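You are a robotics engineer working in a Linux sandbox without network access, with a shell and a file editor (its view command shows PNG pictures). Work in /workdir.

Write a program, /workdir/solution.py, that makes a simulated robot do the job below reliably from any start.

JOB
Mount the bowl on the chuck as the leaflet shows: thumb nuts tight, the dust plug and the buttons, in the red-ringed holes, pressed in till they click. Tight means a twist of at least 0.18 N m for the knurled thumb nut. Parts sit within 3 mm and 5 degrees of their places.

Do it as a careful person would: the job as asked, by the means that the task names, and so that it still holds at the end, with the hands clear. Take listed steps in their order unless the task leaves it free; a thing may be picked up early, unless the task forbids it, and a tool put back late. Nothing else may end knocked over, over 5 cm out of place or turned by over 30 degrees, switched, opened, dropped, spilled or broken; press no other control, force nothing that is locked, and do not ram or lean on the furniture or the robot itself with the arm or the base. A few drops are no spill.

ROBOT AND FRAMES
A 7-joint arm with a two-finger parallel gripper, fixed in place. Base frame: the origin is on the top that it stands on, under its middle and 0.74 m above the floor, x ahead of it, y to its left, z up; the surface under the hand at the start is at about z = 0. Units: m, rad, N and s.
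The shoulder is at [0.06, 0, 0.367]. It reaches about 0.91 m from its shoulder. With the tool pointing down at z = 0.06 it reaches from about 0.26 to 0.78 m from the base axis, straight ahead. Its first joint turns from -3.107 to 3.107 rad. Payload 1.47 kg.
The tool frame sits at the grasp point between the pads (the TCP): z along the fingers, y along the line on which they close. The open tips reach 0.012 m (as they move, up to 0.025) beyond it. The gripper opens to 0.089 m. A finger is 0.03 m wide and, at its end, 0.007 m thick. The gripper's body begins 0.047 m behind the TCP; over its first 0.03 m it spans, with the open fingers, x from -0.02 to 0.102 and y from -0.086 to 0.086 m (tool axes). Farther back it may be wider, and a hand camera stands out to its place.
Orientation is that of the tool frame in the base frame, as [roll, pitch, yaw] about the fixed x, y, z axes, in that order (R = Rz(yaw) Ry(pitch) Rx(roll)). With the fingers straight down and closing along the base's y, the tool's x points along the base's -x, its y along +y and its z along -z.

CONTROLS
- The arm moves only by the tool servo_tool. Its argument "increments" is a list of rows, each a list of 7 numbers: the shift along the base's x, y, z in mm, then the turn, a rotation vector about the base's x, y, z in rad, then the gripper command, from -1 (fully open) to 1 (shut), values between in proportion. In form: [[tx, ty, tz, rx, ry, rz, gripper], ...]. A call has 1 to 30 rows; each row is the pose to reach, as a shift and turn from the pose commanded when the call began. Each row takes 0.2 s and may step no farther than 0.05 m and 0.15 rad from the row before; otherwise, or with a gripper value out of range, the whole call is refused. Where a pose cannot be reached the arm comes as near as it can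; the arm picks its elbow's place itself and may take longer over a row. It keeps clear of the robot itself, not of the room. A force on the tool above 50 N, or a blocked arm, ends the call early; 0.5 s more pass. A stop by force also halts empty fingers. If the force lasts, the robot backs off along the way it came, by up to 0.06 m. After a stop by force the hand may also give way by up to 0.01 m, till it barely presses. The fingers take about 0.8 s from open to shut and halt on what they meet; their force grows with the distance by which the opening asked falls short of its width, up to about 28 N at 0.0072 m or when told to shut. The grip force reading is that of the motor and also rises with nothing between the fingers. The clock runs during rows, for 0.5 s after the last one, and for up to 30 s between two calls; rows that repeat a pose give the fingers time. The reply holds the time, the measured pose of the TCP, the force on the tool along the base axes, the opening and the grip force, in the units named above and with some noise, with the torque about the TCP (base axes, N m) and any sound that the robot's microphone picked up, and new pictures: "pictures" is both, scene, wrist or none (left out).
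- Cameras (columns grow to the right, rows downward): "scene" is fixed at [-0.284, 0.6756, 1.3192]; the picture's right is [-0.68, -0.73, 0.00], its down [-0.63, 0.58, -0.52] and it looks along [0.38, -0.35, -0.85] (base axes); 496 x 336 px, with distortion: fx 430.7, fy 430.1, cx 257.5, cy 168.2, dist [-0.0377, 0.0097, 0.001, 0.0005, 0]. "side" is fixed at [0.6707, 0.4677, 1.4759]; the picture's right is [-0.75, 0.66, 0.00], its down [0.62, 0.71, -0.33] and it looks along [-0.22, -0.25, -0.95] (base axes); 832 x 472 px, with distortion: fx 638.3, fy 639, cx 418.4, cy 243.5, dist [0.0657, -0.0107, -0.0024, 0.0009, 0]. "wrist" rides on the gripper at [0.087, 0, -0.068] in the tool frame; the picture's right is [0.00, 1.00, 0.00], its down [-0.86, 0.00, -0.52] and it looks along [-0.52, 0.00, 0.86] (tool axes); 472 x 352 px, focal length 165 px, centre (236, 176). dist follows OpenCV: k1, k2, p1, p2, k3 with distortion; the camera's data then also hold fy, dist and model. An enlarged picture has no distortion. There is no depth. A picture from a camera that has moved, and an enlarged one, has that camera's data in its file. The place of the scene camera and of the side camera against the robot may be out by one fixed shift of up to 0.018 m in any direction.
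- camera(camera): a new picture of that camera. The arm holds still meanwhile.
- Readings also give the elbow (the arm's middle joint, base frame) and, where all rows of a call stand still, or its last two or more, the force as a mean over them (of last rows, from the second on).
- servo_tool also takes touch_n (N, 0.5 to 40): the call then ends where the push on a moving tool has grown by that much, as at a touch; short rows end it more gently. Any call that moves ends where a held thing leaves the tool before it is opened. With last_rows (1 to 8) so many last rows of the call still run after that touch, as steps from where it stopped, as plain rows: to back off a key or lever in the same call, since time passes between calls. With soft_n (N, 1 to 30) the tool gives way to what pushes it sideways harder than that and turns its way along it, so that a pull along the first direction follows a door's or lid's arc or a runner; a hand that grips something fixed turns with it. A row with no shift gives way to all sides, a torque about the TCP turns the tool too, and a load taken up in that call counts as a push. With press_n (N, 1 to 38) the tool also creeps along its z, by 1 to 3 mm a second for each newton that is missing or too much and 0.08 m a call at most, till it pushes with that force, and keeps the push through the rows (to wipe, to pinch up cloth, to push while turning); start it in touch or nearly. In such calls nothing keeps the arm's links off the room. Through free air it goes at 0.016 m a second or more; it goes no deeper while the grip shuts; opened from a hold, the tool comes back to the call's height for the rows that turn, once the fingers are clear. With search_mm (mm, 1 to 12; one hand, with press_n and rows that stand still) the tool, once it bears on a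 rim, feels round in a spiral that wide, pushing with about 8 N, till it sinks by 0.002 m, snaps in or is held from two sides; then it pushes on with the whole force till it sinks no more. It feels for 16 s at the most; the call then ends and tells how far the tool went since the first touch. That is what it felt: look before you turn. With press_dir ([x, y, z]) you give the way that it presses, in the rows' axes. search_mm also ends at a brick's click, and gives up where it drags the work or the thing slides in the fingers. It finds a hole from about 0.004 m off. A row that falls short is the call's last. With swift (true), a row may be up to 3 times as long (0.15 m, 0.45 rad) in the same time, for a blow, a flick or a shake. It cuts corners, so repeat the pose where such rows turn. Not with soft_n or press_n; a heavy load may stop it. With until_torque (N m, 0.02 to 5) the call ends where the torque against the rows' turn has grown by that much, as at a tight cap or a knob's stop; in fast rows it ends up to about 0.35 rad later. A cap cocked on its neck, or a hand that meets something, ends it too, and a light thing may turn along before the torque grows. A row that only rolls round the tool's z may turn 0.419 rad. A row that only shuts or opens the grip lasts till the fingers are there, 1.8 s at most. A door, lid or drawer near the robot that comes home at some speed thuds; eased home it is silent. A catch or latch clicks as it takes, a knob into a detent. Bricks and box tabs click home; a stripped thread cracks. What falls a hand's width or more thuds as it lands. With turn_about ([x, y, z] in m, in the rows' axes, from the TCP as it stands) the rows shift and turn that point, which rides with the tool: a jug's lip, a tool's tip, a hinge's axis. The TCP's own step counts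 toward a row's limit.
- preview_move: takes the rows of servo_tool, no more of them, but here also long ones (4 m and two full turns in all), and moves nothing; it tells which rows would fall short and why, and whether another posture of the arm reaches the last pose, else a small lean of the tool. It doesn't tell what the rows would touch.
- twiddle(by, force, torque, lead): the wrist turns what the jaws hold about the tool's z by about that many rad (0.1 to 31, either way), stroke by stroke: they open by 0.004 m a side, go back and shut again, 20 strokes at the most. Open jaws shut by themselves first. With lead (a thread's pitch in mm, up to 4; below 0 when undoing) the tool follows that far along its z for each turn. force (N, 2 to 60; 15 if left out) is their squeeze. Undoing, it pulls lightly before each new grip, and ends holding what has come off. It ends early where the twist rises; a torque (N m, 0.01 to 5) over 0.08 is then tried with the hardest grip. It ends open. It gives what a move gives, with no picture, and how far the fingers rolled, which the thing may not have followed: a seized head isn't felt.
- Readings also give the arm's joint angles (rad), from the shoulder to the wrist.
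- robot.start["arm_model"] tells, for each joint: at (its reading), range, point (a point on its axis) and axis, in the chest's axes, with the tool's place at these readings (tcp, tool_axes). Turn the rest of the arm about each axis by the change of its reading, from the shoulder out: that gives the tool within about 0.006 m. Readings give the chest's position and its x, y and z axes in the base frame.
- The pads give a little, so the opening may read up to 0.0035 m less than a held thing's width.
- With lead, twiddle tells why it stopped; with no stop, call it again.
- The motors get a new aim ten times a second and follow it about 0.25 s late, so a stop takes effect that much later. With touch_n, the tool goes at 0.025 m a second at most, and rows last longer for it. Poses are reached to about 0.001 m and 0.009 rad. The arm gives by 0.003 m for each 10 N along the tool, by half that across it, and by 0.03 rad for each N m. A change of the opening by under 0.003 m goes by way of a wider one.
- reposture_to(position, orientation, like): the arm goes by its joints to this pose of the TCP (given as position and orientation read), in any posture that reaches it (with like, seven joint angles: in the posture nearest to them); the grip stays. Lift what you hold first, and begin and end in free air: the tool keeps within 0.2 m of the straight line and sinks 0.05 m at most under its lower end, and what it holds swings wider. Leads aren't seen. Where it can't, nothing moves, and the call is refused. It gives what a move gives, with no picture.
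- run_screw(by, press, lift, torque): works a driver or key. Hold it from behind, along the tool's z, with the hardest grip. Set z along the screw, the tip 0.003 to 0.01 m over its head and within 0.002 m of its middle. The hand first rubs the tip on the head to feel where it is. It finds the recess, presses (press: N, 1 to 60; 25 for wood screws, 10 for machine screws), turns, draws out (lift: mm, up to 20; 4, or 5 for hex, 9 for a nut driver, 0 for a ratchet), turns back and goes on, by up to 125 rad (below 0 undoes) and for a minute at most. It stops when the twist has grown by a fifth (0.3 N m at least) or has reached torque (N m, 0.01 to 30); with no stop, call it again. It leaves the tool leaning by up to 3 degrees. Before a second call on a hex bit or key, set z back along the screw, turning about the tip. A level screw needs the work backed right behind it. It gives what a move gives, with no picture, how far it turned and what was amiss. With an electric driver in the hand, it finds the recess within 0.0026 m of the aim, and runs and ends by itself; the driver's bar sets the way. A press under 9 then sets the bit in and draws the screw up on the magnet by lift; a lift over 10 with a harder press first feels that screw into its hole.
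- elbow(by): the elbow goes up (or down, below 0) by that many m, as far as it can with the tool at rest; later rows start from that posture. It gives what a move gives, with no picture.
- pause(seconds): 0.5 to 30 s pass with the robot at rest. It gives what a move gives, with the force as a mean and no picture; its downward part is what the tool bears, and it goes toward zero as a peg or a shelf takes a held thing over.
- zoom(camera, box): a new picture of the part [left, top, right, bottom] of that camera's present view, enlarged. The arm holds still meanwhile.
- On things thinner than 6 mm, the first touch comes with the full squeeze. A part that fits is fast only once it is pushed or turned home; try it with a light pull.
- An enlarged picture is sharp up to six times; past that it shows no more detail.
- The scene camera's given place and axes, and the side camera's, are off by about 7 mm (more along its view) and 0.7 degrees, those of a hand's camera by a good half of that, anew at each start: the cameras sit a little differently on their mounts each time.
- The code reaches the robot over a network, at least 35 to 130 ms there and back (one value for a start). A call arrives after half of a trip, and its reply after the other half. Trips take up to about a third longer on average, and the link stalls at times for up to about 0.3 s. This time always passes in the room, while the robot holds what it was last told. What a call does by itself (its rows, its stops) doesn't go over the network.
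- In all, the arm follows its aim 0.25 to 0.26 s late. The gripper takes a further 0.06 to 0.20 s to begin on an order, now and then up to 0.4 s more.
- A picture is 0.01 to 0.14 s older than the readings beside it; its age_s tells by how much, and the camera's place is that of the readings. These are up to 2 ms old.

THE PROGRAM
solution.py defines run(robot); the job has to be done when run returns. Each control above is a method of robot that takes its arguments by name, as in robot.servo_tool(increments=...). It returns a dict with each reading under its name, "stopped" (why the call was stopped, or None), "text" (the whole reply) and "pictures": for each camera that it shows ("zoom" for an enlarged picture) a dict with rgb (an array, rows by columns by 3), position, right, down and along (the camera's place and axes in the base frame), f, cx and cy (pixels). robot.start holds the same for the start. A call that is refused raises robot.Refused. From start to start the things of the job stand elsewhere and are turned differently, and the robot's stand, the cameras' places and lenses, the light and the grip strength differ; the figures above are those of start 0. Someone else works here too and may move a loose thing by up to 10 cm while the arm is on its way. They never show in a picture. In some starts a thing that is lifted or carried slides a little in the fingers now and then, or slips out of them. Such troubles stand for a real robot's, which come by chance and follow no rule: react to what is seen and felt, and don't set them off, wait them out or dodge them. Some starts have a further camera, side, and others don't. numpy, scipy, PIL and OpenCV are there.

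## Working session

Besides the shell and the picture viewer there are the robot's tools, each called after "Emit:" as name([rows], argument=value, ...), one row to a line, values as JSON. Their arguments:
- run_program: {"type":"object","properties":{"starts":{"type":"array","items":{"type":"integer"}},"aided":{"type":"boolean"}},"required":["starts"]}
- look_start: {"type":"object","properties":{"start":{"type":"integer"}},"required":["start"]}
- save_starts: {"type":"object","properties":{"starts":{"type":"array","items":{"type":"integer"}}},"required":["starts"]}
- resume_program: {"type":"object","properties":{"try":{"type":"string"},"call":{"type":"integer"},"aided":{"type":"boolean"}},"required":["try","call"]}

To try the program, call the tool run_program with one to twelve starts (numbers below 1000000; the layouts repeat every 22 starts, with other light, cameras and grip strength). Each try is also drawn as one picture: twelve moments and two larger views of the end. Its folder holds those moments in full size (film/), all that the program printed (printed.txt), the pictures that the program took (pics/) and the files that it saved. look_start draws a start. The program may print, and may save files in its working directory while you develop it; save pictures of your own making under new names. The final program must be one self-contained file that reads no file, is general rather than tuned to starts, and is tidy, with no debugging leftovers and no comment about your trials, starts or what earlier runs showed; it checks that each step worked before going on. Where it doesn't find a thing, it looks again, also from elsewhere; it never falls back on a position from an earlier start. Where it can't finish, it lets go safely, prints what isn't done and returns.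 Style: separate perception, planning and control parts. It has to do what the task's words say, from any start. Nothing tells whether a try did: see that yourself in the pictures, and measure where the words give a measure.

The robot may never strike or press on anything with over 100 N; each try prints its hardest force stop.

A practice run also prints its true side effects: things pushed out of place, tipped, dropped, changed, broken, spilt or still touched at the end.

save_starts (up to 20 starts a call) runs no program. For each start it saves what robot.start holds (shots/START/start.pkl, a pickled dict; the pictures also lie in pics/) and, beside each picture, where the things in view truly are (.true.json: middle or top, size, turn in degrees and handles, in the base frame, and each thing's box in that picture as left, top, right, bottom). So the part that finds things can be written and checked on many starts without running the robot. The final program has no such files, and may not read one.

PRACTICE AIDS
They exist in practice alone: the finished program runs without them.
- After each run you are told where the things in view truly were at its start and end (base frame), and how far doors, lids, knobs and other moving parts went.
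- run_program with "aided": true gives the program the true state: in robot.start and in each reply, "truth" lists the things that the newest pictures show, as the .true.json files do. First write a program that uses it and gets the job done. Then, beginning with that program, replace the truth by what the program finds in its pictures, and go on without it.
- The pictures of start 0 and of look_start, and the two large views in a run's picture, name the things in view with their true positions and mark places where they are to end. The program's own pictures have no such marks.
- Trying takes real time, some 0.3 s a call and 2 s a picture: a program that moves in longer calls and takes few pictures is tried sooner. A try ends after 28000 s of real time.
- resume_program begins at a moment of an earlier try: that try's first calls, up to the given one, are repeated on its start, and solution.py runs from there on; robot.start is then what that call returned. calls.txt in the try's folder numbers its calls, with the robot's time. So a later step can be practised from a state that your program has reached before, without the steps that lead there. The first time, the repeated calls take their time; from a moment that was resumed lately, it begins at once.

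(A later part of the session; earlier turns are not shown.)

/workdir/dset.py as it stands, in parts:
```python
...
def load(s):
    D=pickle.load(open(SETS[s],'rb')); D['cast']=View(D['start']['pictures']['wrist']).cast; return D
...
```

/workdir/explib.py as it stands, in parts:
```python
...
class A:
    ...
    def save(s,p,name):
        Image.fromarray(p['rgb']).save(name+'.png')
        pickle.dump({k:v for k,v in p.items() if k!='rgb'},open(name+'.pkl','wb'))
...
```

```bash
cd /workdir && cat src/c_plan2.py src/d_arm.py
```

```text
TIP_CLEARANCE = 0.0025
TONGUE_SITE = shift(0.0415 - JAW_AT)
WING_WIDTH = 0.061
WING_SITES = [shift(0.0905 - JAW_AT, y) @ spin(turn) for y in (-0.033, 0.033) for turn in (np.pi / 2, -np.pi / 2)]


@dataclass(eq=False)
class Hold:
    """A way to hold a part: the tool's pose in the part's frame, and what the part can do from there."""

    kind: Kind
    tool: np.ndarray
    width: float
    cost: float
    ends: str = "seated"          # or the stance in which it is put back on the table

    def balls(self):
        """Balls that cover the shut hand and the part, in the tool frame."""
        points = np.vstack([piece[::4 if self.kind.is_round else 1] for piece in self.kind.pieces])
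        points = apply(np.linalg.inv(self.tool), np.vstack([points, (points + np.roll(points, 2, 0)) / 2]))
        return np.vstack([hand_balls(self.width), np.c_[points, np.full(len(points), 0.0005)]])


def holding_pose(kind, width, lean, rests):
    """The tool's pose in a part's frame, as deep as leaves the fingertips clear of what the part rests on.

    Rests, the present one first, count in quarter turns from upright: 1 and -1 are lying, 2 is inverted."""
    turned, tip = tool_down(0, lean), tip_reach(width)
    corners = apply(turned, [(-PAD_HALF_WIDTH, 0, tip), (PAD_HALF_WIDTH, 0, tip)])
    tilt = wrap(lean - rests[0] * np.pi / 2)
    pinch = apply(turned, (-0.008 * np.clip(tilt / 0.6, -1, 1) * kind.is_round, 0, tip - 0.008))
    x, z = -pinch[0], kind.pieces[-1][:, 2].mean() - pinch[2]
    if 0 in rests:
        z = (TIP_CLEARANCE if any(rests) else kind.tips_at) - corners[:, 2].min()
    if 2 in rests:
        z = kind.height - TIP_CLEARANCE - corners[:, 2].max()
    for side in {1, -1} & set(rests):
        x = side * (kind.radius - TIP_CLEARANCE - (side * corners[:, 0]).max())
    return shift(x, 0, z) @ turned


def holds_to_mount(kind):
    """Holds on an upright part with which it can go to its seat. A jaw is held by its tongue."""
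    sites = [(TONGUE_SITE, 0), (TONGUE_SITE @ spin(np.pi), 1.5)] if kind is JAW else [(shift(), 0)]
    return [Hold(kind, site @ holding_pose(kind, kind.width, lean, [0]), kind.width, cost + 2 * abs(lean))
            for site, cost in sites for lean in kind.leans]


def holds_to_turn(kind, stance):
    """Holds with which a fallen part can be put down a quarter turn nearer to upright."""
    if stance == "upright":
        return []
    ends, steep, flat = ("upright", [1, 0], [-1, 0]) if stance == "lying" else ("lying", [2, 1], [2, -1])
    return [Hold(kind, holding_pose(kind, kind.width, tilt + rest * np.pi / 2, rests), kind.width, cost, ends)
            for tilt in (-0.27, -0.35) for rests, rest, cost in ((steep, steep[0], 0), (flat, flat[1], 1.5))]


def holds_to_move(kind, stance):
    """Holds with which a part can be put elsewhere on the table as it stands."""
    if kind is JAW:
        return [replace(hold, cost=4 + hold.cost / 3, ends=stance) for hold in holds_to_mount(kind)] + [
            Hold(kind, site @ holding_pose(kind, WING_WIDTH, lean, [0]), WING_WIDTH, 5 + 2 * abs(lean), stance)
            for site in WING_SITES for lean in (0, 0.25, -0.25)]
    holds = []
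    for rest in {"upright": [0], "lying": [1, -1], "inverted": [2]}[stance]:
        for tilt in (-0.3, 0, 0.25, 0.5, 0.7, 0.9, 1.05, 1.2):
            tool = holding_pose(kind, kind.width, tilt + rest * np.pi / 2, [rest])
            for off in (0, 0.008, -0.008) if abs(tilt) < 0.4 and kind.topples else (0,):
                aside = shift(z=off) if stance == "lying" else shift(off)
                holds.append(Hold(kind, aside @ tool, kind.width, 4 + abs(tilt) + 60 * abs(off), stance))
    if stance == "lying":
        middle = apply(kind.rest(stance), (0, 0, kind.height / 2))
        endwise = shift(middle[0], 0, tip_reach(kind.height) + TIP_CLEARANCE) @ tool_down(np.pi / 2)
        holds.append(Hold(kind, np.linalg.inv(kind.rest(stance)) @ endwise, kind.height, 6, stance))
    return holds


@dataclass(eq=False)
class Way:
    """Poses that the tool passes in straight lines: in from free air, to the goal in the middle, and out again."""

    poses: np.ndarray
    cost: float
    hold: Hold = None
    opening: float = FULL_OPENING
    thing: Thing = None           # the part as it stands at the goal
    posture: np.ndarray = None    # at the first pose


def aimed_at(target, heading, tilt, ray, distance):
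    """The tool's pose at which its camera sees the target so far off, `ray` away from the fingers' direction."""
    sight = distance * np.array([-np.sin(ray), 0, np.cos(ray)])
    return shift(*target) @ tool_down(heading, tilt) @ shift(*-(CAMERA_ON_TOOL + sight))


class Planner:
    """Chooses viewpoints, holds and ways that keep the robot clear of the scene."""

    FLOOR = 0.075                 # routes stay above this, as loose things may have been moved
    HOVER, HOVER_ON_CHUCK = 0.10, 0.145

    def __init__(self, chain, scene):
        self.chain, self.scene = chain, scene

    def space(self, without=None, floor=False):
        solids = self.scene.solids(without) + [cylinder(shift(), 1.5, 0, self.FLOOR)] * floor
        return Space(self.chain, solids, self.scene.table.walls())

    def route(self, start, goal, balls):
        return Router(self.space(floor=True), balls, start, goal).find()

    def followable(self, ways, posture, balls, without=None):
        """The ways that the arm can follow, each with a posture to begin in; the best first."""
        if not ways:
            return []
        space, ways = self.space(without), sorted(ways, key=lambda way: way.cost)
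        poses = np.array([way.poses for way in ways])
        usual, unusual = self.chain.postures_for(poses[:, 0], False), self.chain.postures_for(poses[:40, 0], True)
        near, reached = self.chain.solve(poses[:40, 0], np.tile(posture, (len(poses[:40]), 1)))
        firsts = np.vstack([usual[0], unusual[0], near[reached]])
        owners = np.concatenate([usual[1], unusual[1], np.nonzero(reached)[0]])
        if not len(firsts):
            return []
        postures, gaps, room = firsts, np.inf, np.inf
        for step in range(poses.shape[1]):
            postures, reached = self.chain.solve(poses[owners, step], postures)
            gaps = np.minimum(gaps, np.where(reached, space.arm_gaps(postures, balls), -1))
            room = np.minimum(room, np.minimum(self.chain.room_to_limits(postures), postures[:, 3] - 0.45))
        costs = np.array([way.cost for way in ways])[owners] + 0.6 * Router.length(firsts, posture)
        costs += 50 * np.maximum(0.025 - gaps, 0) + 4 * np.maximum(0.3 - room, 0)
        costs += 0.5 * np.abs(firsts[:, 2]) + 0.3 * np.abs(firsts[:, 4])
        wrist_room = np.array([0.0 if way.hold is None or way.hold.kind is not NUT or way.hold.ends != "seated"
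                               else 1.0 for way in ways])[owners]
        costs += wrist_room * 2 * np.maximum(np.abs(firsts[:, 6]) - 1.2, 0)
        order = [index for index in np.argsort(costs) if gaps[index] > 0.003 and room[index] > 0.06]
        return [replace(ways[owners[index]], cost=costs[index], posture=firsts[index]) for index in order]

    def viewpoints(self, target, distance, posture, without=None, unlike=None):
        """Poses from which the hand camera sees a point: from above, or from another side than `unlike`."""
        choices = np.array(list(itertools.product(
            np.radians(np.arange(0, 360, 24)), (0, 0.35, 0.7, 1.0), (0.03, 0.5), distance + np.array([0, 0.08, 0.2]))))
        tools = np.array([aimed_at(target, *choice) for choice in choices])
        _, tilts, rays, distances = choices.T
        sights = (target - (tools @ np.r_[CAMERA_ON_TOOL, 1])[:, :3]) / distances[:, None]
        costs = 5 * (distances - distance) + 0.3 * tilts + np.abs(tilts - rays) * (1.5 if unlike is None else 0.3)
        if unlike is not None:
            costs += 6 * np.maximum(0.55 - np.arccos(np.clip(sights @ unlike, -1, 1)), 0)
        along = np.linspace(0.02, distance, 20)
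        lines = target - along[:, None] * sights[:, None]
        beside = np.min([solid.distance(lines) for solid in self.scene.solids(without) + STAND], (0, 2))
        costs += 150 * np.maximum(0.02 - beside, 0)
        balls = hand_balls(FULL_OPENING)
        gaps = self.space(floor=True).hand_gaps(tools, balls)
        ways = [Way(tool[None], cost) for tool, cost, gap, free in zip(tools, costs, gaps, beside)
                if gap > 0.015 and free > 0]
        return self.followable(ways, posture, balls)

    def _legs(self, space, goals, balls, sidesteps, height):
        """For each goal, the roomiest way up to free air by one of the sidesteps.

        Gives the ways' poses, their room at the goal and at their tightest, and their costs."""
        options = []
        for sidestep in sidesteps:
            near, hover = goals.copy(), goals.copy()
            near[:, :3, 3] += sidestep
            hover[:, :3, 3] = near[:, :3, 3] + np.maximum(height - lowest(near, balls), 0.005)[:, None] * UP
            passed = np.concatenate([np.linspace(goals, near, 7), np.linspace(near, hover, 6)[1:]])
            gaps = space.hand_gaps(passed.reshape(-1, 4, 4), balls).reshape(len(passed), -1)
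            costs = 200 * np.maximum(0.012 - gaps.min(0), 0) + 10 * np.linalg.norm((near - goals)[:, :2, 3], axis=1)
            options.append((np.stack([goals, near, hover], 1), gaps[0], gaps.min(0), costs))
        best = np.argmin([costs for *_, costs in options], 0), np.arange(len(goals))
        return [np.array(column)[best] for column in zip(*options)]

    def _ways(self, thing, hold, purpose):
        """The ways to a part's place with this hold: to "take" it, to "leave" it there, or to "seat" it."""
        space = self.space(thing)
        turns = [0] if not thing.kind.is_round else [0, np.pi] if thing.stance == "lying" else np.radians(np.arange(0, 360, 15))
        goals = np.array([thing.frame @ spin(turn) @ hold.tool for turn in turns])
        hand = hand_balls(hold.width + 0.007)
        goals = goals[(space.hand_gaps(goals, hand) > 0.001) & (lowest(goals, hand[hand[:, 3] > 0]) > 0.003)
                      & (goals[:, 2, 2] < -0.2)]
        if not len(goals):
            return []
        outward = np.r_[polar(1, bearing(thing.spot[:2, 3])), 0.3]
        backs = (0.04, 0.08) if purpose == "take" else ()
        height = self.HOVER_ON_CHUCK if purpose == "seat" else self.HOVER
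        loaded, at_goal, tightest, loaded_costs = self._legs(
            space, goals, hold.balls(), [0.04 * UP] + [back * outward for back in backs], height)
        can_carry = tightest > np.minimum(at_goal, 0.002) - 0.001
        if purpose == "seat":
            loaded_costs, can_carry = 0, True
        ways = {}
        for spare, narrow in ((0.016, 0.0), (0.007, 0.7)):
            opening = hold.width + spare
            empty, _, tightest, costs = self._legs(
                space, goals, hand_balls(opening), [0.04 * UP] + [-back * goals[:, :3, 2] for back in backs], height)
            costs += hold.cost + narrow + 0.3 * loaded_costs
            inward, away = (empty, loaded) if purpose == "take" else (loaded, empty)
            for index in np.nonzero((tightest > 0.001) & can_carry)[0]:
                if index not in ways or costs[index] < ways[index].cost:
                    ways[index] = Way(np.concatenate([inward[index, :0:-1], away[index]]), costs[index], hold, opening, thing)
        return list(ways.values())

    def _best_ways(self, things, holds, purpose, posture):
        ways = [way for thing in things for hold in holds for way in self._ways(thing, hold, purpose)]
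        return self.followable(ways, posture, hand_balls(holds[0].width + 0.016), things[0]) if ways else []

    def free_spots(self, thing):
        """Places in easy reach with much room round them, the best first and well apart."""
        points = self.scene.table.points[::4, ::4].reshape(-1, 3)
        radius = np.linalg.norm(points[:, :2] - ARM_FOOT, axis=1)
        usable = (self.scene.table.inside(points) > 0.12) & (radius > 0.3) & (radius < 0.68)
        points, radius = points[usable], radius[usable]
        room = np.min([solid.distance(points + 0.01 * UP) for solid in self.scene.solids(thing) + STAND], 0)
        room -= thing.kind.radius
        costs = 30 * np.maximum(0.09 - room, 0) + 4 * np.abs(radius - 0.45)
        costs += np.linalg.norm(points - thing.spot[:3, 3], axis=1) + 10 * (room < 0.02)
        costs += 3 * (np.linalg.norm(points - thing.spot[:3, 3], axis=1) < 0.03) * (thing.failures > 0)
        spots = []
        for _ in range(4):
            spots.append(points[costs.argmin()])
            costs[np.linalg.norm(points - spots[-1], axis=1) < 0.09] = np.inf
        return spots

    def put_down(self, thing, hold, posture):
        """Ways to put a held part on a free spot of the table."""
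        turns = [0] if hold.kind.is_round and hold.ends != "lying" else np.radians(np.arange(-125, 126, 25))
        for spot in self.free_spots(thing):
            outward = shift(*spot) @ spin(bearing(spot[:2] - ARM_FOOT))
            places = [Thing(hold.kind, outward @ spin(turn), hold.ends) for turn in turns]
            ways = self._best_ways(places, [hold], "leave", posture)
            if ways:
                return ways
        return []

    def seat(self, seat, holds, posture):
        return self._best_ways([seat], holds, "seat", posture)

    def take(self, thing, seat, posture):
        """Ways to take a part: straight to its seat if that is easy, else to stand better on the table."""
        holds = holds_to_turn(thing.kind, thing.stance)
        if seat is not None and thing.stance == "upright":
            costs = {}
            for way in self.seat(seat, holds_to_mount(thing.kind), posture):
                costs.setdefault(way.hold, way.cost)
            holds = [replace(hold, cost=cost - min(costs.values())) for hold, cost in costs.items()]
        ways = self._best_ways([thing], holds, "take", posture)
        if not ways or (ways[0].cost > 5 and not thing.moves):
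            ways += self._best_ways([thing], holds_to_move(thing.kind, thing.stance), "take", posture)
        return sorted(ways, key=lambda way: way.cost)


# =============================================================================
# Control: the arm's motions, the hand camera, and the steps of the job
# =============================================================================

class Setback(Exception):
    """A step went wrong in a way that calls for a new look and another try."""


class Stuck(Exception):
    """The job cannot go on."""


class Arm:
    """The robot's controls in terms of tool poses and gripper openings."""

    def __init__(self, robot):
        self.robot = robot
        self.chain = Chain(robot.start)
        self.asked_opening = FULL_OPENING
        self.clicks = 0
        self._note(robot.start)

    def _note(self, reply):
        self.tool = pose(reply["position"], Rotation.from_euler("xyz", reply["orientation"]).as_rotvec())
        self.posture = np.array(reply["joint angles"])
        self.opening = reply["grip_width"]
        self.clicks += any(sound in str(reply.get("heard")) for sound in ("snap", "click"))
        return reply

    def _rows(self, tools, **options):
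        command = float(np.clip(1 - 2 * self.asked_opening / FULL_OPENING, -1, 1))
        gaps = [pose_gap(self.tool, tool) for tool in tools]
        rows = [[*map(float, 1000 * move), *map(float, turn), command] for move, turn in gaps]
        return self._note(self.robot.servo_tool(increments=rows, **options))

    def miss(self, goal):
        return np.linalg.norm(pose_gap(self.tool, goal)[0])

    def move(self, goal, step=0.03, **options):
        """Moves the tool in a straight line; tells whether it got there without being stopped."""
        while True:
            move, turn = pose_gap(self.tool, goal)
            count = int(max(np.linalg.norm(move) / step, np.linalg.norm(turn) / 0.12)) + 1
            tools = []
            for row in range(1, min(count, 30) + 1):
                tool = pose(self.tool[:3, 3] + move * row / count, turn * row / count)
                tool[:3, :3] = tool[:3, :3] @ self.tool[:3, :3]
                tools.append(tool)
            if self._rows(tools, **options)["stopped"] or self.miss(tools[-1]) > 0.006:
                return False
            if count <= 30:
                return True

    def settle(self, goal, within=0.00025):
        """Corrects the tool's pose by short moves; tells whether it is then close to the goal."""
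        for _ in range(5):
            if self.miss(goal) < within and np.linalg.norm(pose_gap(self.tool, goal)[1]) < 12 * within:
                break
            if not self.move(goal, step=0.004, touch_n=6):
                break
        return self.miss(goal) < 0.002

    def rise(self, height, step=0.01):
        return self.move(shift(z=height) @ self.tool, step)

    def open_to(self, opening):
        self.asked_opening = opening
        self._rows([self.tool])

    def shut(self):
        self.asked_opening = 0.0
        self._rows([self.tool] * 2)

    def holds(self, width):
        return width - 0.0045 < self.opening < width + 0.002

    def press(self, force, search_mm=None):
        """Presses straight down; with a search, first feels round for the hole."""
        search = {} if search_mm is None else {"search_mm": search_mm}
        return self._rows([self.tool] * 5, press_n=force, press_dir=[0, 0, -1], **search)

    def twiddle(self, **arguments):
        return self._note(self.robot.twiddle(**arguments))

    def swing(self, posture):
        """Goes to a posture by the joints; tells whether it got there."""
        tool = self.chain.tool_poses(posture)[0]
        try:
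            reply = self._note(self.robot.reposture_to(
                position=tool[:3, 3].tolist(), like=posture.tolist(),
                orientation=Rotation.from_matrix(tool[:3, :3]).as_euler("xyz").tolist()))
        except self.robot.Refused:
            return False
        return not reply["stopped"] and self.miss(tool) < 0.01


class Eye:
    """The hand camera."""

    def __init__(self, robot, arm):
        self.robot, self.arm = robot, arm
        self.lens = View(robot.start["pictures"]["wrist"])
        self.mount = np.linalg.inv(arm.tool) @ self.lens.given
        self.seat = np.eye(4)

    def _take(self, centre, zoom):
        half = self.lens.size / 2 / zoom
        centre = np.clip(centre, half, self.lens.size - half)
        picture = self.robot.zoom(camera="wrist", box=np.r_[centre - half, centre + half].tolist())["pictures"]["zoom"]
        view = View(picture, self.lens.cast)
        view.hand = [apply(self.arm.tool, piece) for piece in hand_pieces(self.arm.opening)]
        return self.corrected(view)

    def corrected(self, view):
        view.frame = view.given @ self.seat
        view.hidden = view.silhouette([solid.outline() for solid in STAND] + view.hand)
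        return view

    def halves(self):
        """The two halves of the view ahead of the fingers."""
        return [self._take((x, 0), 1.68) for x in (0, self.lens.size[0])]

    def close_up(self, point, radius):
        """A picture that just shows this much round a point."""
        frame = self.arm.tool @ self.mount @ self.seat
        distance = np.linalg.norm(point - frame[:3, 3])
        zoom = self.lens.size[1] / 2 / self.lens.focal[0] * distance / radius
        return self._take(self.lens.project(point, frame), np.clip(zoom, 1, 6))
```

```bash
cd /workdir && cat src/e_job.py
```

```text
class Handler:
    """Looks for parts, takes them and puts them down."""

    SURVEY_HEIGHT = 0.34

    def __init__(self, robot):
        self.arm = Arm(robot)
        self.eye = Eye(robot, self.arm)
        self.start_views = [View(picture) for picture in robot.start["pictures"].values()]
        self.scene = Scene(TableMap(self.start_views), [cylinder(shift(), 1.5, 0, 0.27)])
        self.planner = Planner(self.arm.chain, self.scene)
        self.hold = None

    # Getting about

    def travel(self, ways):
        """Goes to the beginning of the best way that can be got to, and gives that way, or None."""
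        tried = []
        for way in ways:
            if len(tried) == 6:
                break
            if any(Router.length(way.posture, posture) < 0.15 for posture in tried):
                continue
            tried.append(way.posture)
            balls = self.hold.balls() if self.hold else hand_balls(FULL_OPENING)
            route = self.planner.route(self.arm.posture, way.posture, balls)
            if route and all(self.check_grip() and self.arm.swing(posture) for posture in route):
                self.check_grip()
                return way
        return None

    def check_grip(self):
        if self.hold and not self.arm.holds(self.hold.width):
            raise Setback(f"the {self.hold.kind.name} is not in the fingers")
        return True

    def face(self, point, distance, without=None, unlike=None):
        """Brings the camera to where it sees a point; tells whether it could."""
        if self.arm.asked_opening < FULL_OPENING:
            self.arm.open_to(FULL_OPENING)
        return self.travel(self.planner.viewpoints(point, distance, self.arm.posture, without, unlike)) is not None

    # Looking

    def survey(self, side=-1):
        """Sweeps the camera round over the table; gives the views."""
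        views = []
        for azimuth in np.radians(np.arange(-125, 150, 25)):
            point = ARM_FOOT + polar(0.36, azimuth)
            tool = shift(*point, self.SURVEY_HEIGHT) @ tool_down(azimuth + side * np.pi / 2, 0.15)
            if self.scene.table.inside(point) > -0.03:
                if self.travel(self.planner.followable([Way(tool[None], 0)], self.arm.posture, hand_balls(FULL_OPENING))):
                    views += self.eye.halves()
        return views

    def learn_scene(self):
        """Finds the table, the leaflet, the chuck and the loose things; gives the chuck's frame."""
        self.arm.rise(max(self.SURVEY_HEIGHT + 0.01 - self.arm.tool[2, 3], 0), step=0.03)
        views = []
        for side in (-1, 1):
            views += self.survey(side)
            table = self.scene.table = TableMap(self.start_views + views)
            middle, leaflet = find_chuck(views, table), find_leaflet(views, table)
            if middle is None or leaflet is None:
                continue
            self.scene.fixed = leaflet_solids(leaflet) + [cylinder(shift(*middle), BOARD_RADIUS, 0, STUD_TOP)]
            views += self.circle(np.r_[middle, BOARD_TOP])
            fit = calibrate(views, middle)
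            if fit is not None:
                chuck, self.eye.seat = fit
                self.scene.fixed = leaflet_solids(leaflet) + chuck_solids(chuck)
                for view in views:
                    self.scene.note(self.eye.corrected(view))
                return chuck
        raise Stuck("the chuck or the leaflet was not found")

    def circle(self, middle):
        """Views of the chuck with the hand turned many ways."""
        views, outward = [], bearing(middle[:2] - ARM_FOOT)
        for turn, tilt, ray, distance in ((-2.2, 0, 0.15, 0.3), (-1.1, 0.35, 0.15, 0.27), (0, 0, 0.15, 0.28),
                                          (1.1, -0.2, 0.15, 0.3), (2.2, 0.2, 0.15, 0.3), (2.8, 0, 0.15, 0.25)):
            tool = aimed_at(middle, outward + turn, tilt, ray, distance)
            if self.travel(self.planner.followable([Way(tool[None], 0)], self.arm.posture, hand_balls(FULL_OPENING))):
                views.append(self.eye.close_up(middle, 0.16))
        return views

    def look_round(self, point, distance=0.28):
        if self.face(point, distance):
            self.scene.note(self.eye.close_up(point, 0.2))

    def search(self, kind):
        """Looks for more parts of a kind: where the table is yet unseen, then all over it again."""
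        for side in (None, 1, -1):
            if side is not None:
                self.scene.table.bare[:] = False
                for view in self.survey(side):
                    self.scene.note(view)
            points, looked = self.scene.table.points, np.zeros_like(self.scene.table.bare)
            for _ in range(12):
                if self.scene.loose(kind):
                    return
                depth = cv2.distanceTransform((self.scene.unseen() & ~looked).astype(np.uint8), cv2.DIST_L2, 3)
                if not depth.any():
                    break
                point = points[np.unravel_index(depth.argmax(), depth.shape)]
                looked |= np.linalg.norm(points - point, axis=-1) < 0.07
                self.look_round(point + 0.01 * UP)
        if not self.scene.loose(kind):
            raise Stuck(f"no further {kind.name} was found")

    def inspect(self, thing):
        """Looks at a part and its neighbours from two sides, and notes just how they stand."""
        kind, middle, wide, close, sight = thing.kind, thing.middle, [], [], None
        for _ in range(2):
            if not self.face(middle, 0.17 + 0.8 * kind.radius, thing, sight):
                break
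            wide.append(self.eye.close_up(middle, 0.13 + 0.5 * kind.radius))
            self.scene.note(wide[-1])
            if thing not in self.scene.things:
                raise Setback(f"the {kind.name} is not where it was")
            close.append(self.eye.close_up(thing.middle, 0.035 + kind.radius))
            sight = (middle - close[-1].position) / np.linalg.norm(middle - close[-1].position)
        if not close:
            raise Setback(f"the {kind.name} cannot be looked at")
        found, match = measure(close, thing, 0.015)
        if match < (0.4 if kind.topples else 0.7):
            self.scene.things.remove(thing)
            raise Setback(f"what was taken for a {kind.name} is none")
        thing.adopt(found)
        for other in self.scene.things:
            if other is not thing and other.blur > 0.0005 and np.linalg.norm(other.middle - thing.middle) < 0.1 + other.kind.radius:
                found, match = measure(wide, other, 0.012, fine=False)
                if match > (0.4 if other.kind.topples else 0.62):
                    other.adopt(found)

    # Taking and leaving

    def take(self, thing, seat):
        """Takes an inspected part, for its seat or to put it down in a better way."""
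        arm, ways = self.arm, self.planner.take(thing, seat, self.arm.posture)
        can_leave = functools.cache(lambda hold: hold.ends == "seated" or bool(self.planner.put_down(thing, hold, arm.posture)))
        way = self.travel(way for way in ways if can_leave(way.hold))
        if way is None:
            raise Setback(f"the {thing.kind.name} cannot be reached")
        hover, near, goal, aside, away = way.poses
        arm.open_to(way.opening)
        if bare_share(self.eye.close_up(thing.middle, 0.035 + thing.kind.radius), thing) > 0.15:
            raise Setback(f"the {thing.kind.name} is not where it was")
        almost = goal + 0.004 * (near - goal) / np.linalg.norm(near - goal)
        if not (arm.move(near, touch_n=5) and arm.settle(near, 0.001) and arm.move(almost, 0.005, touch_n=4) and arm.settle(goal)):
            arm.move(near, 0.01)
            arm.move(hover)
            raise Setback(f"the fingers could not get round the {thing.kind.name}")
        arm.shut()
        self.scene.things.remove(thing)
        self.hold = replace(way.hold, tool=way.hold.tool @ np.linalg.inv(goal) @ arm.tool)
        if not arm.holds(way.hold.width):
            self.hold = None
            arm.open_to(way.opening)
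        arm.move(aside, 0.005)
        arm.move(away, 0.012)
        if self.hold is None:
            raise Setback(f"the fingers did not close on the {thing.kind.name} as they should")
        self.check_grip()

    def put_down(self, thing):
        """Puts the held part on a free spot of the table; gives it as it should then stand."""
        arm = self.arm
        way = self.travel(self.planner.put_down(thing, self.hold, arm.posture))
        if way is None:
            raise Stuck(f"there is no way to put the {thing.kind.name} down")
        hover, near, goal, aside, away = way.poses
        if arm.move(near, touch_n=4) and arm.move(shift(z=0.003) @ goal, 0.005, touch_n=3):
            arm.settle(shift(z=0.002) @ goal, 0.0005)
            arm.move(shift(z=-0.003) @ goal, 0.0005, touch_n=1.5)
        self.check_grip()
        self.let_go(way.opening)
        placed = replace(way.thing, blur=0.002, failures=thing.failures, moves=thing.moves + (way.thing.stance == thing.stance))
        self.scene.things.append(placed)
        arm.move(aside, 0.008)
        arm.move(away)
        return placed

    def let_go(self, opening):
        self.arm.open_to(opening)
        self.hold = None


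class Job(Handler):
    """The leaflet's steps."""

    def run(self):
        self.chuck = self.learn_scene()
        self.seats = seats_on(self.chuck)
        self.clear_round_chuck()
        for seat in self.seats:
            if seat.kind is BUTTON and self.scene.mounted[-1].kind is NUT:
                self.find_red_holes()
            self.mount(seat)

    def clear_round_chuck(self):
        """Moves away the small parts that would be hard to get at once the jaws are on."""
        for kind, seat in ((NUT, self.seats[5]), (BUTTON, self.seats[9])):
            for thing in self.scene.loose(kind):
                if np.linalg.norm(thing.spot[:2, 3] - self.chuck[:2, 3]) > 0.2 or thing not in self.scene.things:
                    continue
                try:
                    self.inspect(thing)
                    self.scene.mounted = self.seats[:-1]
                    ways = self.planner.take(thing, seat, self.arm.posture)
                    self.scene.mounted = []
                    if not ways or ways[0].cost > 4:
                        self.take(thing, None)
                        self.put_down(thing)
                except Setback as setback:
                    self.recover(thing, setback)

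    def mount(self, seat):
        kind, thing = seat.kind, None
        for _ in range(14):
            try:
                if not self.scene.loose(kind):
                    self.search(kind)
                if thing not in self.scene.things:
                    thing = min(self.scene.loose(kind), key=lambda thing: (
                        thing.failures, np.linalg.norm(thing.spot[:2, 3] - self.chuck[:2, 3])))
                self.inspect(thing)
                self.take(thing, seat)
                if self.hold.ends == "seated":
                    return self.fit(seat)
                thing = self.put_down(thing)
            except Setback as setback:
                self.recover(thing, setback)
                thing = None
        raise Stuck(f"a {kind.name} could not be mounted")

    def recover(self, thing, setback):
        thing.failures += 1
        place = self.arm.tool[:3, 3] * (1, 1, 0) if self.hold else thing.spot[:3, 3]
        if self.hold and self.arm.holds(self.hold.width):
            self.arm.rise(max(0.2 - self.arm.tool[2, 3], 0))
            self.put_down(thing)
            return
        self.hold = None
        self.arm.rise(max(0.13 - self.arm.tool[2, 3], 0))
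        self.look_round(place + 0.01 * UP)

    def find_red_holes(self):
        pass

    def part_in_hand(self):
        return self.hold.tool

    def fit(self, seat):
        arm, kind = self.arm, seat.kind
        way = self.travel(self.planner.seat(seat, [self.hold], arm.posture))
        if way is None:
            raise Setback(f"the {kind.name}'s seat cannot be reached")
        goal = way.poses[2] @ np.linalg.inv(self.hold.tool) @ self.part_in_hand()
        rim = {PLUG: PLUG_STEM, JAW: STUD_TOP - SLIDE_TOP, NUT: STUD_TOP - JAW_TOP, BUTTON: BUTTON_PIN, BOWL: 0.02}[kind]
        if not (arm.move(shift(z=rim + 0.006) @ goal, 0.005, touch_n=4) and arm.settle(shift(z=rim + 0.002) @ goal)):
            self.check_grip()
            raise Setback(f"the {kind.name} met something on its way down")
        clicks = arm.clicks
        arm.move(shift(z=-0.001) @ goal, 0.002, touch_n=3)
        left = lambda: arm.tool[2, 3] - goal[2, 3]
        if kind is NUT:
            if left() > rim - 0.0015:
                arm.press(8, 3)
            for _ in range(6):
                reply = arm.twiddle(by=31, lead=1.0, torque=0.25)
                if reply["stopped"]:
                    break
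        elif kind is BOWL:
            if left() > 0.002:
                arm.press(6, 4)
        elif arm.clicks == clicks:
            arm.press(12, 4 if left() > 0.002 else None)
            if left() > 0.002:
                arm.press(15)
        done = left() < 0.002
        self.let_go(way.opening)
        arm.move(way.poses[3], 0.008)
        arm.move(way.poses[4])
        if not done:
            raise Stuck("not seated %s %.1f" % (kind.name, left() * 1e3))
        self.scene.mounted.append(seat)


def run(robot):
    try:
        Job(robot).run()
    except Stuck as trouble:
        print("Not done:", trouble)
```

```bash
cd /workdir && ls runs/020_start1 && grep -v ' zoom ' runs/020_start1/log.txt | sed 's/{"joints allow.*//' | cut -c1-230 | sed -n '60,140p'
```

```text
calls.txt
data.pkl
film
film.png
log.txt
pics
printed.txt
solution.py
86 106s servo_tool (8, [-0.1, -0.2, -36.2], 0.22, {'touch_n': 4}) -> [0.3515, -0.2231, 0.0427] F [0.5, -0.2, -0.4] M [0.0, -0.03, -0.05] w 34.4  
87 107s servo_tool (2, [0.4, 0.9, -4.1], 0.22, {'touch_n': 6}) -> [0.3526, -0.2218, 0.0386] F [0.5, 0.0, 0.3] M [0.0, -0.03, 0.0] w 34.4  
88 108s servo_tool (1, [-0.7, -0.4, -0.0], 0.22, {'touch_n': 6}) -> [0.3514, -0.2222, 0.0383] F [-0.7, 0.2, -0.7] M [-0.02, 0.01, 0.0] w 34.4  
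89 109s servo_tool (1, [0.5, 0.0, 0.3], 0.22, {'touch_n': 6}) -> [0.3515, -0.2223, 0.0384] F [-0.9, 0.4, 0.2] M [0.0, -0.01, 0.01] w 34.4  
90 109s servo_tool (1, [0.4, 0.1, 0.2], 0.22, {'touch_n': 6}) -> [0.3523, -0.2218, 0.0395] F [-0.6, 0.2, 1.1] M [-0.03, 0.02, -0.01] w 34.4  
91 110s servo_tool (1, [-0.4, -0.4, -0.9], 0.22, {'touch_n': 6}) -> [0.3521, -0.2221, 0.0385] F [-0.1, 0.2, -0.1] M [0.02, -0.01, 0.03] w 34.4  
92 112s servo_tool (2, [0.0, 0.0, 0.0], 1.0, {}) -> [0.3519, -0.2223, 0.0384] F [-0.14, 0.19, 0.1] M [0.0, 0.0, 0.01] w 18.1  
93 114s servo_tool (9, [-0.0, 0.1, 40.2], 1.0, {}) -> [0.3516, -0.2219, 0.0782] F [-0.7, -0.9, 0.1] M [-0.01, 0.01, -0.01] w 18.1  
94 116s servo_tool (6, [0.3, -0.3, 60.9], 1.0, {}) -> [0.3526, -0.2227, 0.1386] F [-0.2, 0.5, 0.1] M [0.03, 0.01, 0.07] w 18.1  
== put_down upright
95 119s reposture_to [-1.67  0.22  0.    2.4   0.01  0.53  0.25] -> [0.0178, -0.4266, 0.1388] F [0.3, -0.1, 0.3] M [0.0, -0.01, 0.01] w 18.1  
   way: ends upright cost 4.9 tilt -0.01 open 16 goal [ 0.0172 -0.4276  0.0384]
96 122s servo_tool (3, [-0.6, -1.0, -60.4], 1.0, {'touch_n': 4}) -> [0.0158, -0.4289, 0.078] F [0.5, 1.1, -0.7] M [-0.03, -0.03, 0.0] w 18.1  
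97 125s servo_tool (8, [1.4, 1.3, -36.6], 1.0, {'touch_n': 3}) -> [0.0186, -0.4272, 0.0421] F [0.2, -0.1, 0.6] M [0.0, 0.01, 0.01] w 18.1  
98 126s servo_tool (1, [-1.4, -0.4, -1.7], 1.0, {'touch_n': 6}) -> [0.0163, -0.4274, 0.0411] F [-0.1, -0.1, -0.6] M [0.0, -0.01, 0.0] w 18.1  
99 126s servo_tool (1, [0.9, -0.2, -0.7], 1.0, {'touch_n': 6}) -> [0.0176, -0.4277, 0.0398] F [1.4, -0.5, 0.0] M [-0.08, 0.01, 0.0] w 18.1  
100 128s servo_tool (1, [-0.4, 0.1, 0.6], 1.0, {'touch_n': 6}) -> [0.0179, -0.4279, 0.0399] F [-0.3, -0.4, -0.2] M [0.0, 0.0, -0.05] w 18.1  
101 128s servo_tool (1, [-0.7, 0.3, 0.5], 1.0, {'touch_n': 6}) -> [0.0164, -0.4274, 0.0411] F [-0.4, 0.4, 0.2] M [0.01, -0.01, -0.01] w 18.1  
102 129s servo_tool (1, [0.8, -0.2, -0.7], 1.0, {'touch_n': 6}) -> [0.0175, -0.4279, 0.0399] F [0.3, -0.6, 0.1] M [0.0, 0.02, -0.01] w 18.1  
103 131s servo_tool (10, [-0.3, 0.3, -4.5], 1.0, {'touch_n': 1.5}) -> [0.0165, -0.4281, 0.038] F [0.2, -0.7, 1.1] M [0.01, -0.01, 0.0] w 18.1 stopped in row 6: the force on the tool changed by as much as was asked; the commanded p
104 132s servo_tool (1, [0.0, 0.0, 0.0], 0.22, {}) -> [0.0166, -0.4276, 0.0379] F [0.03, -0.05, 0.07] M [0.01, 0.03, 0.0] w 33.8  
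105 134s servo_tool (6, [0.6, -0.0, 40.5], 0.22, {}) -> [0.0175, -0.4275, 0.0786] F [0.2, 0.3, 0.3] M [0.03, 0.0, -0.05] w 33.8  
106 134s servo_tool (2, [-0.3, -0.1, 46.1], 0.22, {}) -> [0.0162, -0.4275, 0.1243] F [0.3, 0.7, -0.1] M [0.03, 0.02, 0.0] w 33.8  
== inspect button upright [ 0.4603 -0.1527]
107 136s servo_tool (1, [0.0, 0.0, 0.0], -1.0, {}) -> [0.0167, -0.4275, 0.1248] F [-0.04, -0.14, -0.01] M [-0.02, 0.01, 0.03] w 89.0  
108 139s reposture_to [-0.55  0.2  -0.    2.49  0.    0.46 -1.39] -> [0.4059, -0.213, 0.124] F [0.3, -0.5, 0.7] M [-0.05, 0.03, 0.03] w 89.0  
111 143s reposture_to [-0.36  0.15 -0.    2.4  -0.    0.59  0.9 ] -> [0.4601, -0.1508, 0.1604] F [0.1, 0.5, 0.1] M [0.02, 0.0, -0.03] w 89.0  
112 144s reposture_to [-0.36  0.31 -0.    2.41  0.    0.42  0.9 ] -> [0.459, -0.1513, 0.1021] F [-0.9, -0.3, -0.5] M [0.05, 0.0, 0.02] w 89.0  
== mount dust plug
== inspect dust plug upright [ 0.3999 -0.2004]
115 149s reposture_to [-0.33  0.17 -0.    2.5  -0.    0.48  1.77] -> [0.4411, -0.1301, 0.1318] F [-0.1, 0.3, 0.9] M [-0.01, -0.01, 0.03] w 89.0  
118 151s reposture_to [-0.53  0.22 -0.    2.53  0.    0.4   2.4 ] -> [0.4005, -0.201, 0.1099] F [0.3, 0.3, 0.5] M [0.0, 0.0, 0.02] w 89.0  
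== take dust plug upright [ 0.3998 -0.2011]
121 158s reposture_to [-0.53  0.18 -0.    2.33 -0.    0.84 -0.01] -> [0.4007, -0.2012, 0.1597] F [-0.4, -0.6, -0.1] M [0.01, 0.0, 0.01] w 89.0  
122 159s reposture_to [-0.53  0.26 -0.    2.34 -0.    0.74 -0.01] -> [0.4007, -0.2022, 0.1264] F [-0.9, -0.2, 0.8] M [0.0, -0.02, 0.02] w 89.0  
   way: ends seated cost 0.9 tilt -0.20 open 16 goal [ 0.4005 -0.2014  0.0525]
123 160s servo_tool (1, [0.0, 0.0, 0.0], 0.08, {}) -> [0.4006, -0.2019, 0.1265] F [0.14, 0.12, -0.02] M [-0.01, 0.02, 0.02] w 41.4  
125 162s servo_tool (2, [-0.1, 0.5, -34.0], 0.08, {'touch_n': 5}) -> [0.4007, -0.2008, 0.0928] F [-0.5, 0.6, 0.6] M [-0.02, 0.03, -0.01] w 41.4  
126 164s servo_tool (8, [-0.2, -0.6, -36.3], 0.08, {'touch_n': 4}) -> [0.4002, -0.2014, 0.0565] F [-0.2, -0.3, 0.0] M [-0.01, 0.01, -0.03] w 41.4  
127 165s servo_tool (2, [0.3, -0.0, -4.0], 0.08, {'touch_n': 6}) -> [0.4004, -0.2017, 0.0525] F [0.6, -0.7, -0.1] M [-0.01, -0.02, 0.0] w 41.4  
128 166s servo_tool (1, [0.1, 0.3, -0.0], 0.08, {'touch_n': 6}) -> [0.4006, -0.2018, 0.0525] F [0.3, -1.0, -0.3] M [-0.02, 0.01, -0.01] w 41.4  
129 167s servo_tool (1, [-0.1, 0.4, -0.0], 0.08, {'touch_n': 6}) -> [0.3999, -0.2011, 0.0525] F [-0.4, -0.1, -0.7] M [-0.02, -0.02, 0.01] w 41.4  
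130 168s servo_tool (1, [0.6, -0.3, -0.0], 0.08, {'touch_n': 6}) -> [0.4014, -0.2007, 0.0524] F [-0.9, -0.5, -0.3] M [0.0, 0.0, 0.0] w 41.4  
131 168s servo_tool (1, [-0.9, -0.7, 0.1], 0.08, {'touch_n': 6}) -> [0.4004, -0.2017, 0.0524] F [0.6, 0.1, -0.4] M [-0.02, 0.0, 0.02] w 41.4  
132 170s servo_tool (2, [0.0, 0.0, 0.0], 1.0, {}) -> [0.4005, -0.2017, 0.0524] F [-0.21, -0.08, 0.41] M [-0.01, -0.01, 0.01] w 24.7  
133 172s servo_tool (9, [-0.0, 0.3, 40.1], 1.0, {}) -> [0.3993, -0.2015, 0.0921] F [-0.5, 0.1, 0.4] M [0.04, 0.0, -0.02] w 24.7  
134 174s servo_tool (6, [1.2, 0.1, 60.9], 1.0, {}) -> [0.4006, -0.201, 0.1537] F [-1.1, -0.4, 0.1] M [0.02, -0.02, -0.01] w 24.7  
== fit dust plug upright [ 0.3306 -0.0787]
135 175s reposture_to [-0.28 -0.26 -0.    2.69 -0.    0.92 -0.02] -> [0.3313, -0.0789, 0.1974] F [-0.4, 0.2, 0.5] M [0.0, 0.02, -0.09] w 24.7  
   way: ends seated cost 1.6 tilt -0.21 open 16 goal [ 0.3314 -0.0792  0.1204]
137 178s servo_tool (12, [0.1, -0.3, -59.0], 1.0, {'touch_n': 4}) -> [0.3318, -0.0791, 0.1395] F [-0.4, -0.1, 0.3] M [0.03, 0.01, 0.03] w 24.7  
138 179s servo_tool (2, [-0.4, -0.1, -5.1], 1.0, {'touch_n': 6}) -> [0.3312, -0.0793, 0.1341] F [-0.5, 1.3, -1.0] M [0.01, 0.0, -0.01] w 24.7  
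139 180s servo_tool (1, [0.2, 0.1, 0.3], 1.0, {'touch_n': 6}) -> [0.331, -0.0795, 0.1343] F [0.0, -0.4, 0.2] M [-0.01, 0.0, 0.0] w 24.7  
140 181s servo_tool (1, [0.4, 0.3, 0.1], 1.0, {'touch_n': 6}) -> [0.3319, -0.0789, 0.1344] F [0.1, 0.0, -0.3] M [0.01, 0.0, -0.01] w 24.7  
141 182s servo_tool (1, [-0.5, -0.3, 0.0], 1.0, {'touch_n': 6}) -> [0.3309, -0.0793, 0.134] F [0.1, -0.1, -0.3] M [0.03, 0.03, 0.0] w 24.7  
142 182s servo_tool (1, [0.5, 0.1, 0.4], 1.0, {'touch_n': 6}) -> [0.331, -0.0795, 0.134] F [1.1, 0.2, -0.1] M [-0.01, 0.01, 0.0] w 24.7  
143 184s servo_tool (8, [0.4, 0.3, -14.6], 1.0, {'touch_n': 3}) -> [0.3319, -0.0797, 0.13] F [-0.2, -0.3, 1.7] M [-0.04, 0.03, 0.0] w 24.7 stopped in row 5: the force on the tool changed by as much as was asked; the commanded pose
144 186s servo_tool (5, [0.0, 0.0, 0.0], 1.0, {'press_n': 12, 'press_dir': [0, 0, -1], 'search_mm': 4}) -> [0.331, -0.0804, 0.1203] F [-2.54, -1.17, 4.99] M [-0.03, 0.01, 0.0] w 24.7 stopped in row 5: it sank and bears again, or i
145 188s servo_tool (1, [0.0, 0.0, 0.0], 0.08, {}) -> [0.3311, -0.0801, 0.1204] F [0.42, 1.45, 0.13] M [0.03, 0.0, 0.02] w 40.8  
146 190s servo_tool (6, [0.3, 0.9, 40.0], 0.08, {}) -> [0.3311, -0.0794, 0.161] F [-0.3, 0.0, 0.0] M [0.0, -0.01, -0.01] w 40.8  
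147 190s servo_tool (1, [0.3, 0.2, 10.5], 0.08, {}) -> [0.3315, -0.0794, 0.1716] F [-0.1, -0.2, -0.3] M [0.02, 0.02, -0.01] w 40.8  
== mount jaw
== inspect jaw upright [0.2252 0.1656]
148 192s servo_tool (1, [0.0, 0.0, 0.0], -1.0, {}) -> [0.3319, -0.0795, 0.1713] F [0.2, -0.05, 0.14] M [0.0, -0.02, -0.02] w 88.8  
149 196s reposture_to [ 0.64 -0.25  0.    2.82 -0.    0.56 -2.71] -> [0.3031, 0.1825, 0.169] F [0.0, 0.3, -0.9] M [0.0, 0.04, 0.01] w 88.8  
152 200s reposture_to [ 0.8  -0.41  0.    2.81 -0.    0.75 -0.04] -> [0.2673, 0.2118, 0.2108] F [0.6, -0.3, 0.1] M [-0.03, -0.03, 0.01] w 88.8  
== take jaw upright [0.2248 0.1669]
155 205s reposture_to [ 0.77 -0.2   0.    2.99  0.    0.35 -2.94] -> [0.2482, 0.1815, 0.1231] F [0.8, 0.3, -0.5] M [-0.02, -0.03, 0.04] w 88.8  
   way: ends seated cost 1.0 tilt 0.00 open 16 goal [0.248  0.1817 0.0268]
156 207s servo_tool (1, [0.0, 0.0, 0.0], -0.03, {}) -> [0.2483, 0.1815, 0.1231] F [-0.14, -0.25, 0.03] M [0.0, 0.02, 0.0] w 45.9  
158 209s servo_tool (2, [-0.3, 0.2, -56.3], -0.03, {'touch_n': 5}) -> [0.248, 0.1815, 0.0664] F [0.6, -0.4, 0.1] M [0.0, -0.02, 0.0] w 45.9  
159 212s servo_tool (8, [0.0, 0.2, -35.6], -0.03, {'touch_n': 4}) -> [0.2471, 0.1819, 0.0311] F [-0.8, -0.1, -0.5] M [0.01, 0.01, 0.0] w 45.9  
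160 213s servo_tool (2, [0.9, -0.2, -4.3], -0.03, {'touch_n': 6}) -> [0.2483, 0.1826, 0.0274] F [0.5, 0.3, 0.2] M [-0.04, -0.07, -0.03] w 45.9  
161 214s servo_tool (1, [-0.3, -0.9, -0.6], -0.03, {'touch_n': 6}) -> [0.248, 0.1812, 0.027] F [-0.4, 0.1, -0.7] M [-0.01, -0.03, -0.02] w 45.9  
162 214s servo_tool (1, [0.0, 0.5, -0.2], -0.03, {'touch_n': 6}) -> [0.2482, 0.1814, 0.0266] F [0.1, 0.4, -0.2] M [0.01, 0.01, 0.0] w 45.9  
163 215s servo_tool (1, [-0.2, 0.3, 0.2], -0.03, {'touch_n': 6}) -> [0.2476, 0.1819, 0.0266] F [-0.7, -0.3, -0.2] M [0.01, 0.02, 0.01] w 45.9  
164 216s servo_tool (1, [0.4, -0.2, 0.2], -0.03, {'touch_n': 6}) -> [0.2493, 0.1818, 0.0267] F [-0.1, 0.5, 0.6] M [-0.01, 0.03, 0.01] w 45.9  
165 217s servo_tool (2, [0.0, 0.0, 0.0], 1.0, {}) -> [0.2493, 0.1816, 0.0267] F [0.21, 0.11, 0.52] M [0.04, -0.1, -0.01] w 29.9  
166 220s servo_tool (9, [-1.3, 0.1, 40.1], 1.0, {}) -> [0.2473, 0.1811, 0.0676] F [1.1, 0.1, -1.6] M [0.06, -0.08, 0.03] w 29.9  
167 221s servo_tool (5, [0.7, 0.6, 59.7], 1.0, {}) -> [0.2478, 0.1821, 0.1267] F [-0.3, -0.3, -2.1] M [0.03, -0.13, 0.02] w 29.9  
== fit jaw upright [ 0.3996 -0.0787]
```

```bash
cd /workdir && cat dset.py | head -60; python - <<'E'
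import pickle,numpy as np
from PIL import Image
D=pickle.load(open('runs/020_start1/data.pkl','rb'))
ims=[]
for d in D:
    print(d[0],d[1],d[2]['rgb'].shape,d[2]['f'],d[5],d[9])
    ims.append(np.asarray(d[2]['rgb'],np.uint8))
while len(ims)%3: ims.append(ims[0]*0)
m=np.vstack([np.hstack(ims[i:i+3]) for i in range(0,len(ims),3)])
Image.fromarray(m).resize((1500,int(m.shape[0]*1500/m.shape[1]))).save('tmp/m.png')
E
```

```text
import pickle,time,glob,sys
from PIL import Image
exec(''.join(open(f).read() for f in sorted(glob.glob('src/[abc]_*.py'))))
np.set_printoptions(precision=4,suppress=True,linewidth=170)
SETS={int(f.split('start')[1].split('/')[0]):f for f in glob.glob('runs/01[678]_start*/data.pkl')}
def load(s):
    D=pickle.load(open(SETS[s],'rb')); D['cast']=View(D['start']['pictures']['wrist']).cast; return D
def sheet(ims,cols,name='tmp/m.png',size=None):
    if size: ims=[cv2.resize(i,size,interpolation=cv2.INTER_AREA) for i in ims]
    ims=list(ims)+[ims[0]*0]*(-len(ims)%cols)
    Image.fromarray(np.vstack([np.hstack(ims[i:i+cols]) for i in range(0,len(ims),cols)])).save(name)
def full(s):
    D=load(s); S=[View(p,D['cast']) for tag,p,*_ in D['shots'] if tag=='survey']; D['fixed']=[View(p) for k,p in D['start']['pictures'].items() if k!='wrist']
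    tm=TableMap(S+D['fixed']); V=[View(p,D['cast']) for tag,p,*_ in D['shots'] if tag=='chuck']
    f=f'tmp/cal{s}.pkl'
    try: C,seat=pickle.load(open(f,'rb'))
    except: C,seat=calibrate(V+S,find_chuck(S,tm)); pickle.dump((C,seat),open(f,'wb'))
    P=[(tag[1],View(p,D['cast']),T,w) for tag,p,T,w,q in D['shots'] if tag[0]=='part']
    for v in S+V+[p[1] for p in P]: v.frame=v.given@seat
    for v,(tag,p,T,w,q) in zip(S+V+[p[1] for p in P],D['shots']): v.hidden=v.silhouette([x.outline() for x in STAND]+[apply(T,x) for x in hand_pieces(w)])
    D.update(S=S,V=V,P=P,C=C,seat=seat,tm=TableMap(S+D['fixed'])); return D
hand dust plug (352, 472, 3) 838.9 0.0247 136
hand jaw (352, 472, 3) 183.2 0.0299 169
hand jaw (352, 472, 3) 184.8 0.0303 203
hand jaw (352, 472, 3) 184.5 0.0301 236
hand jaw (352, 472, 3) 184.9 0.0298 270
hand thumb nut (352, 472, 3) 793.2 0.0261 304
```

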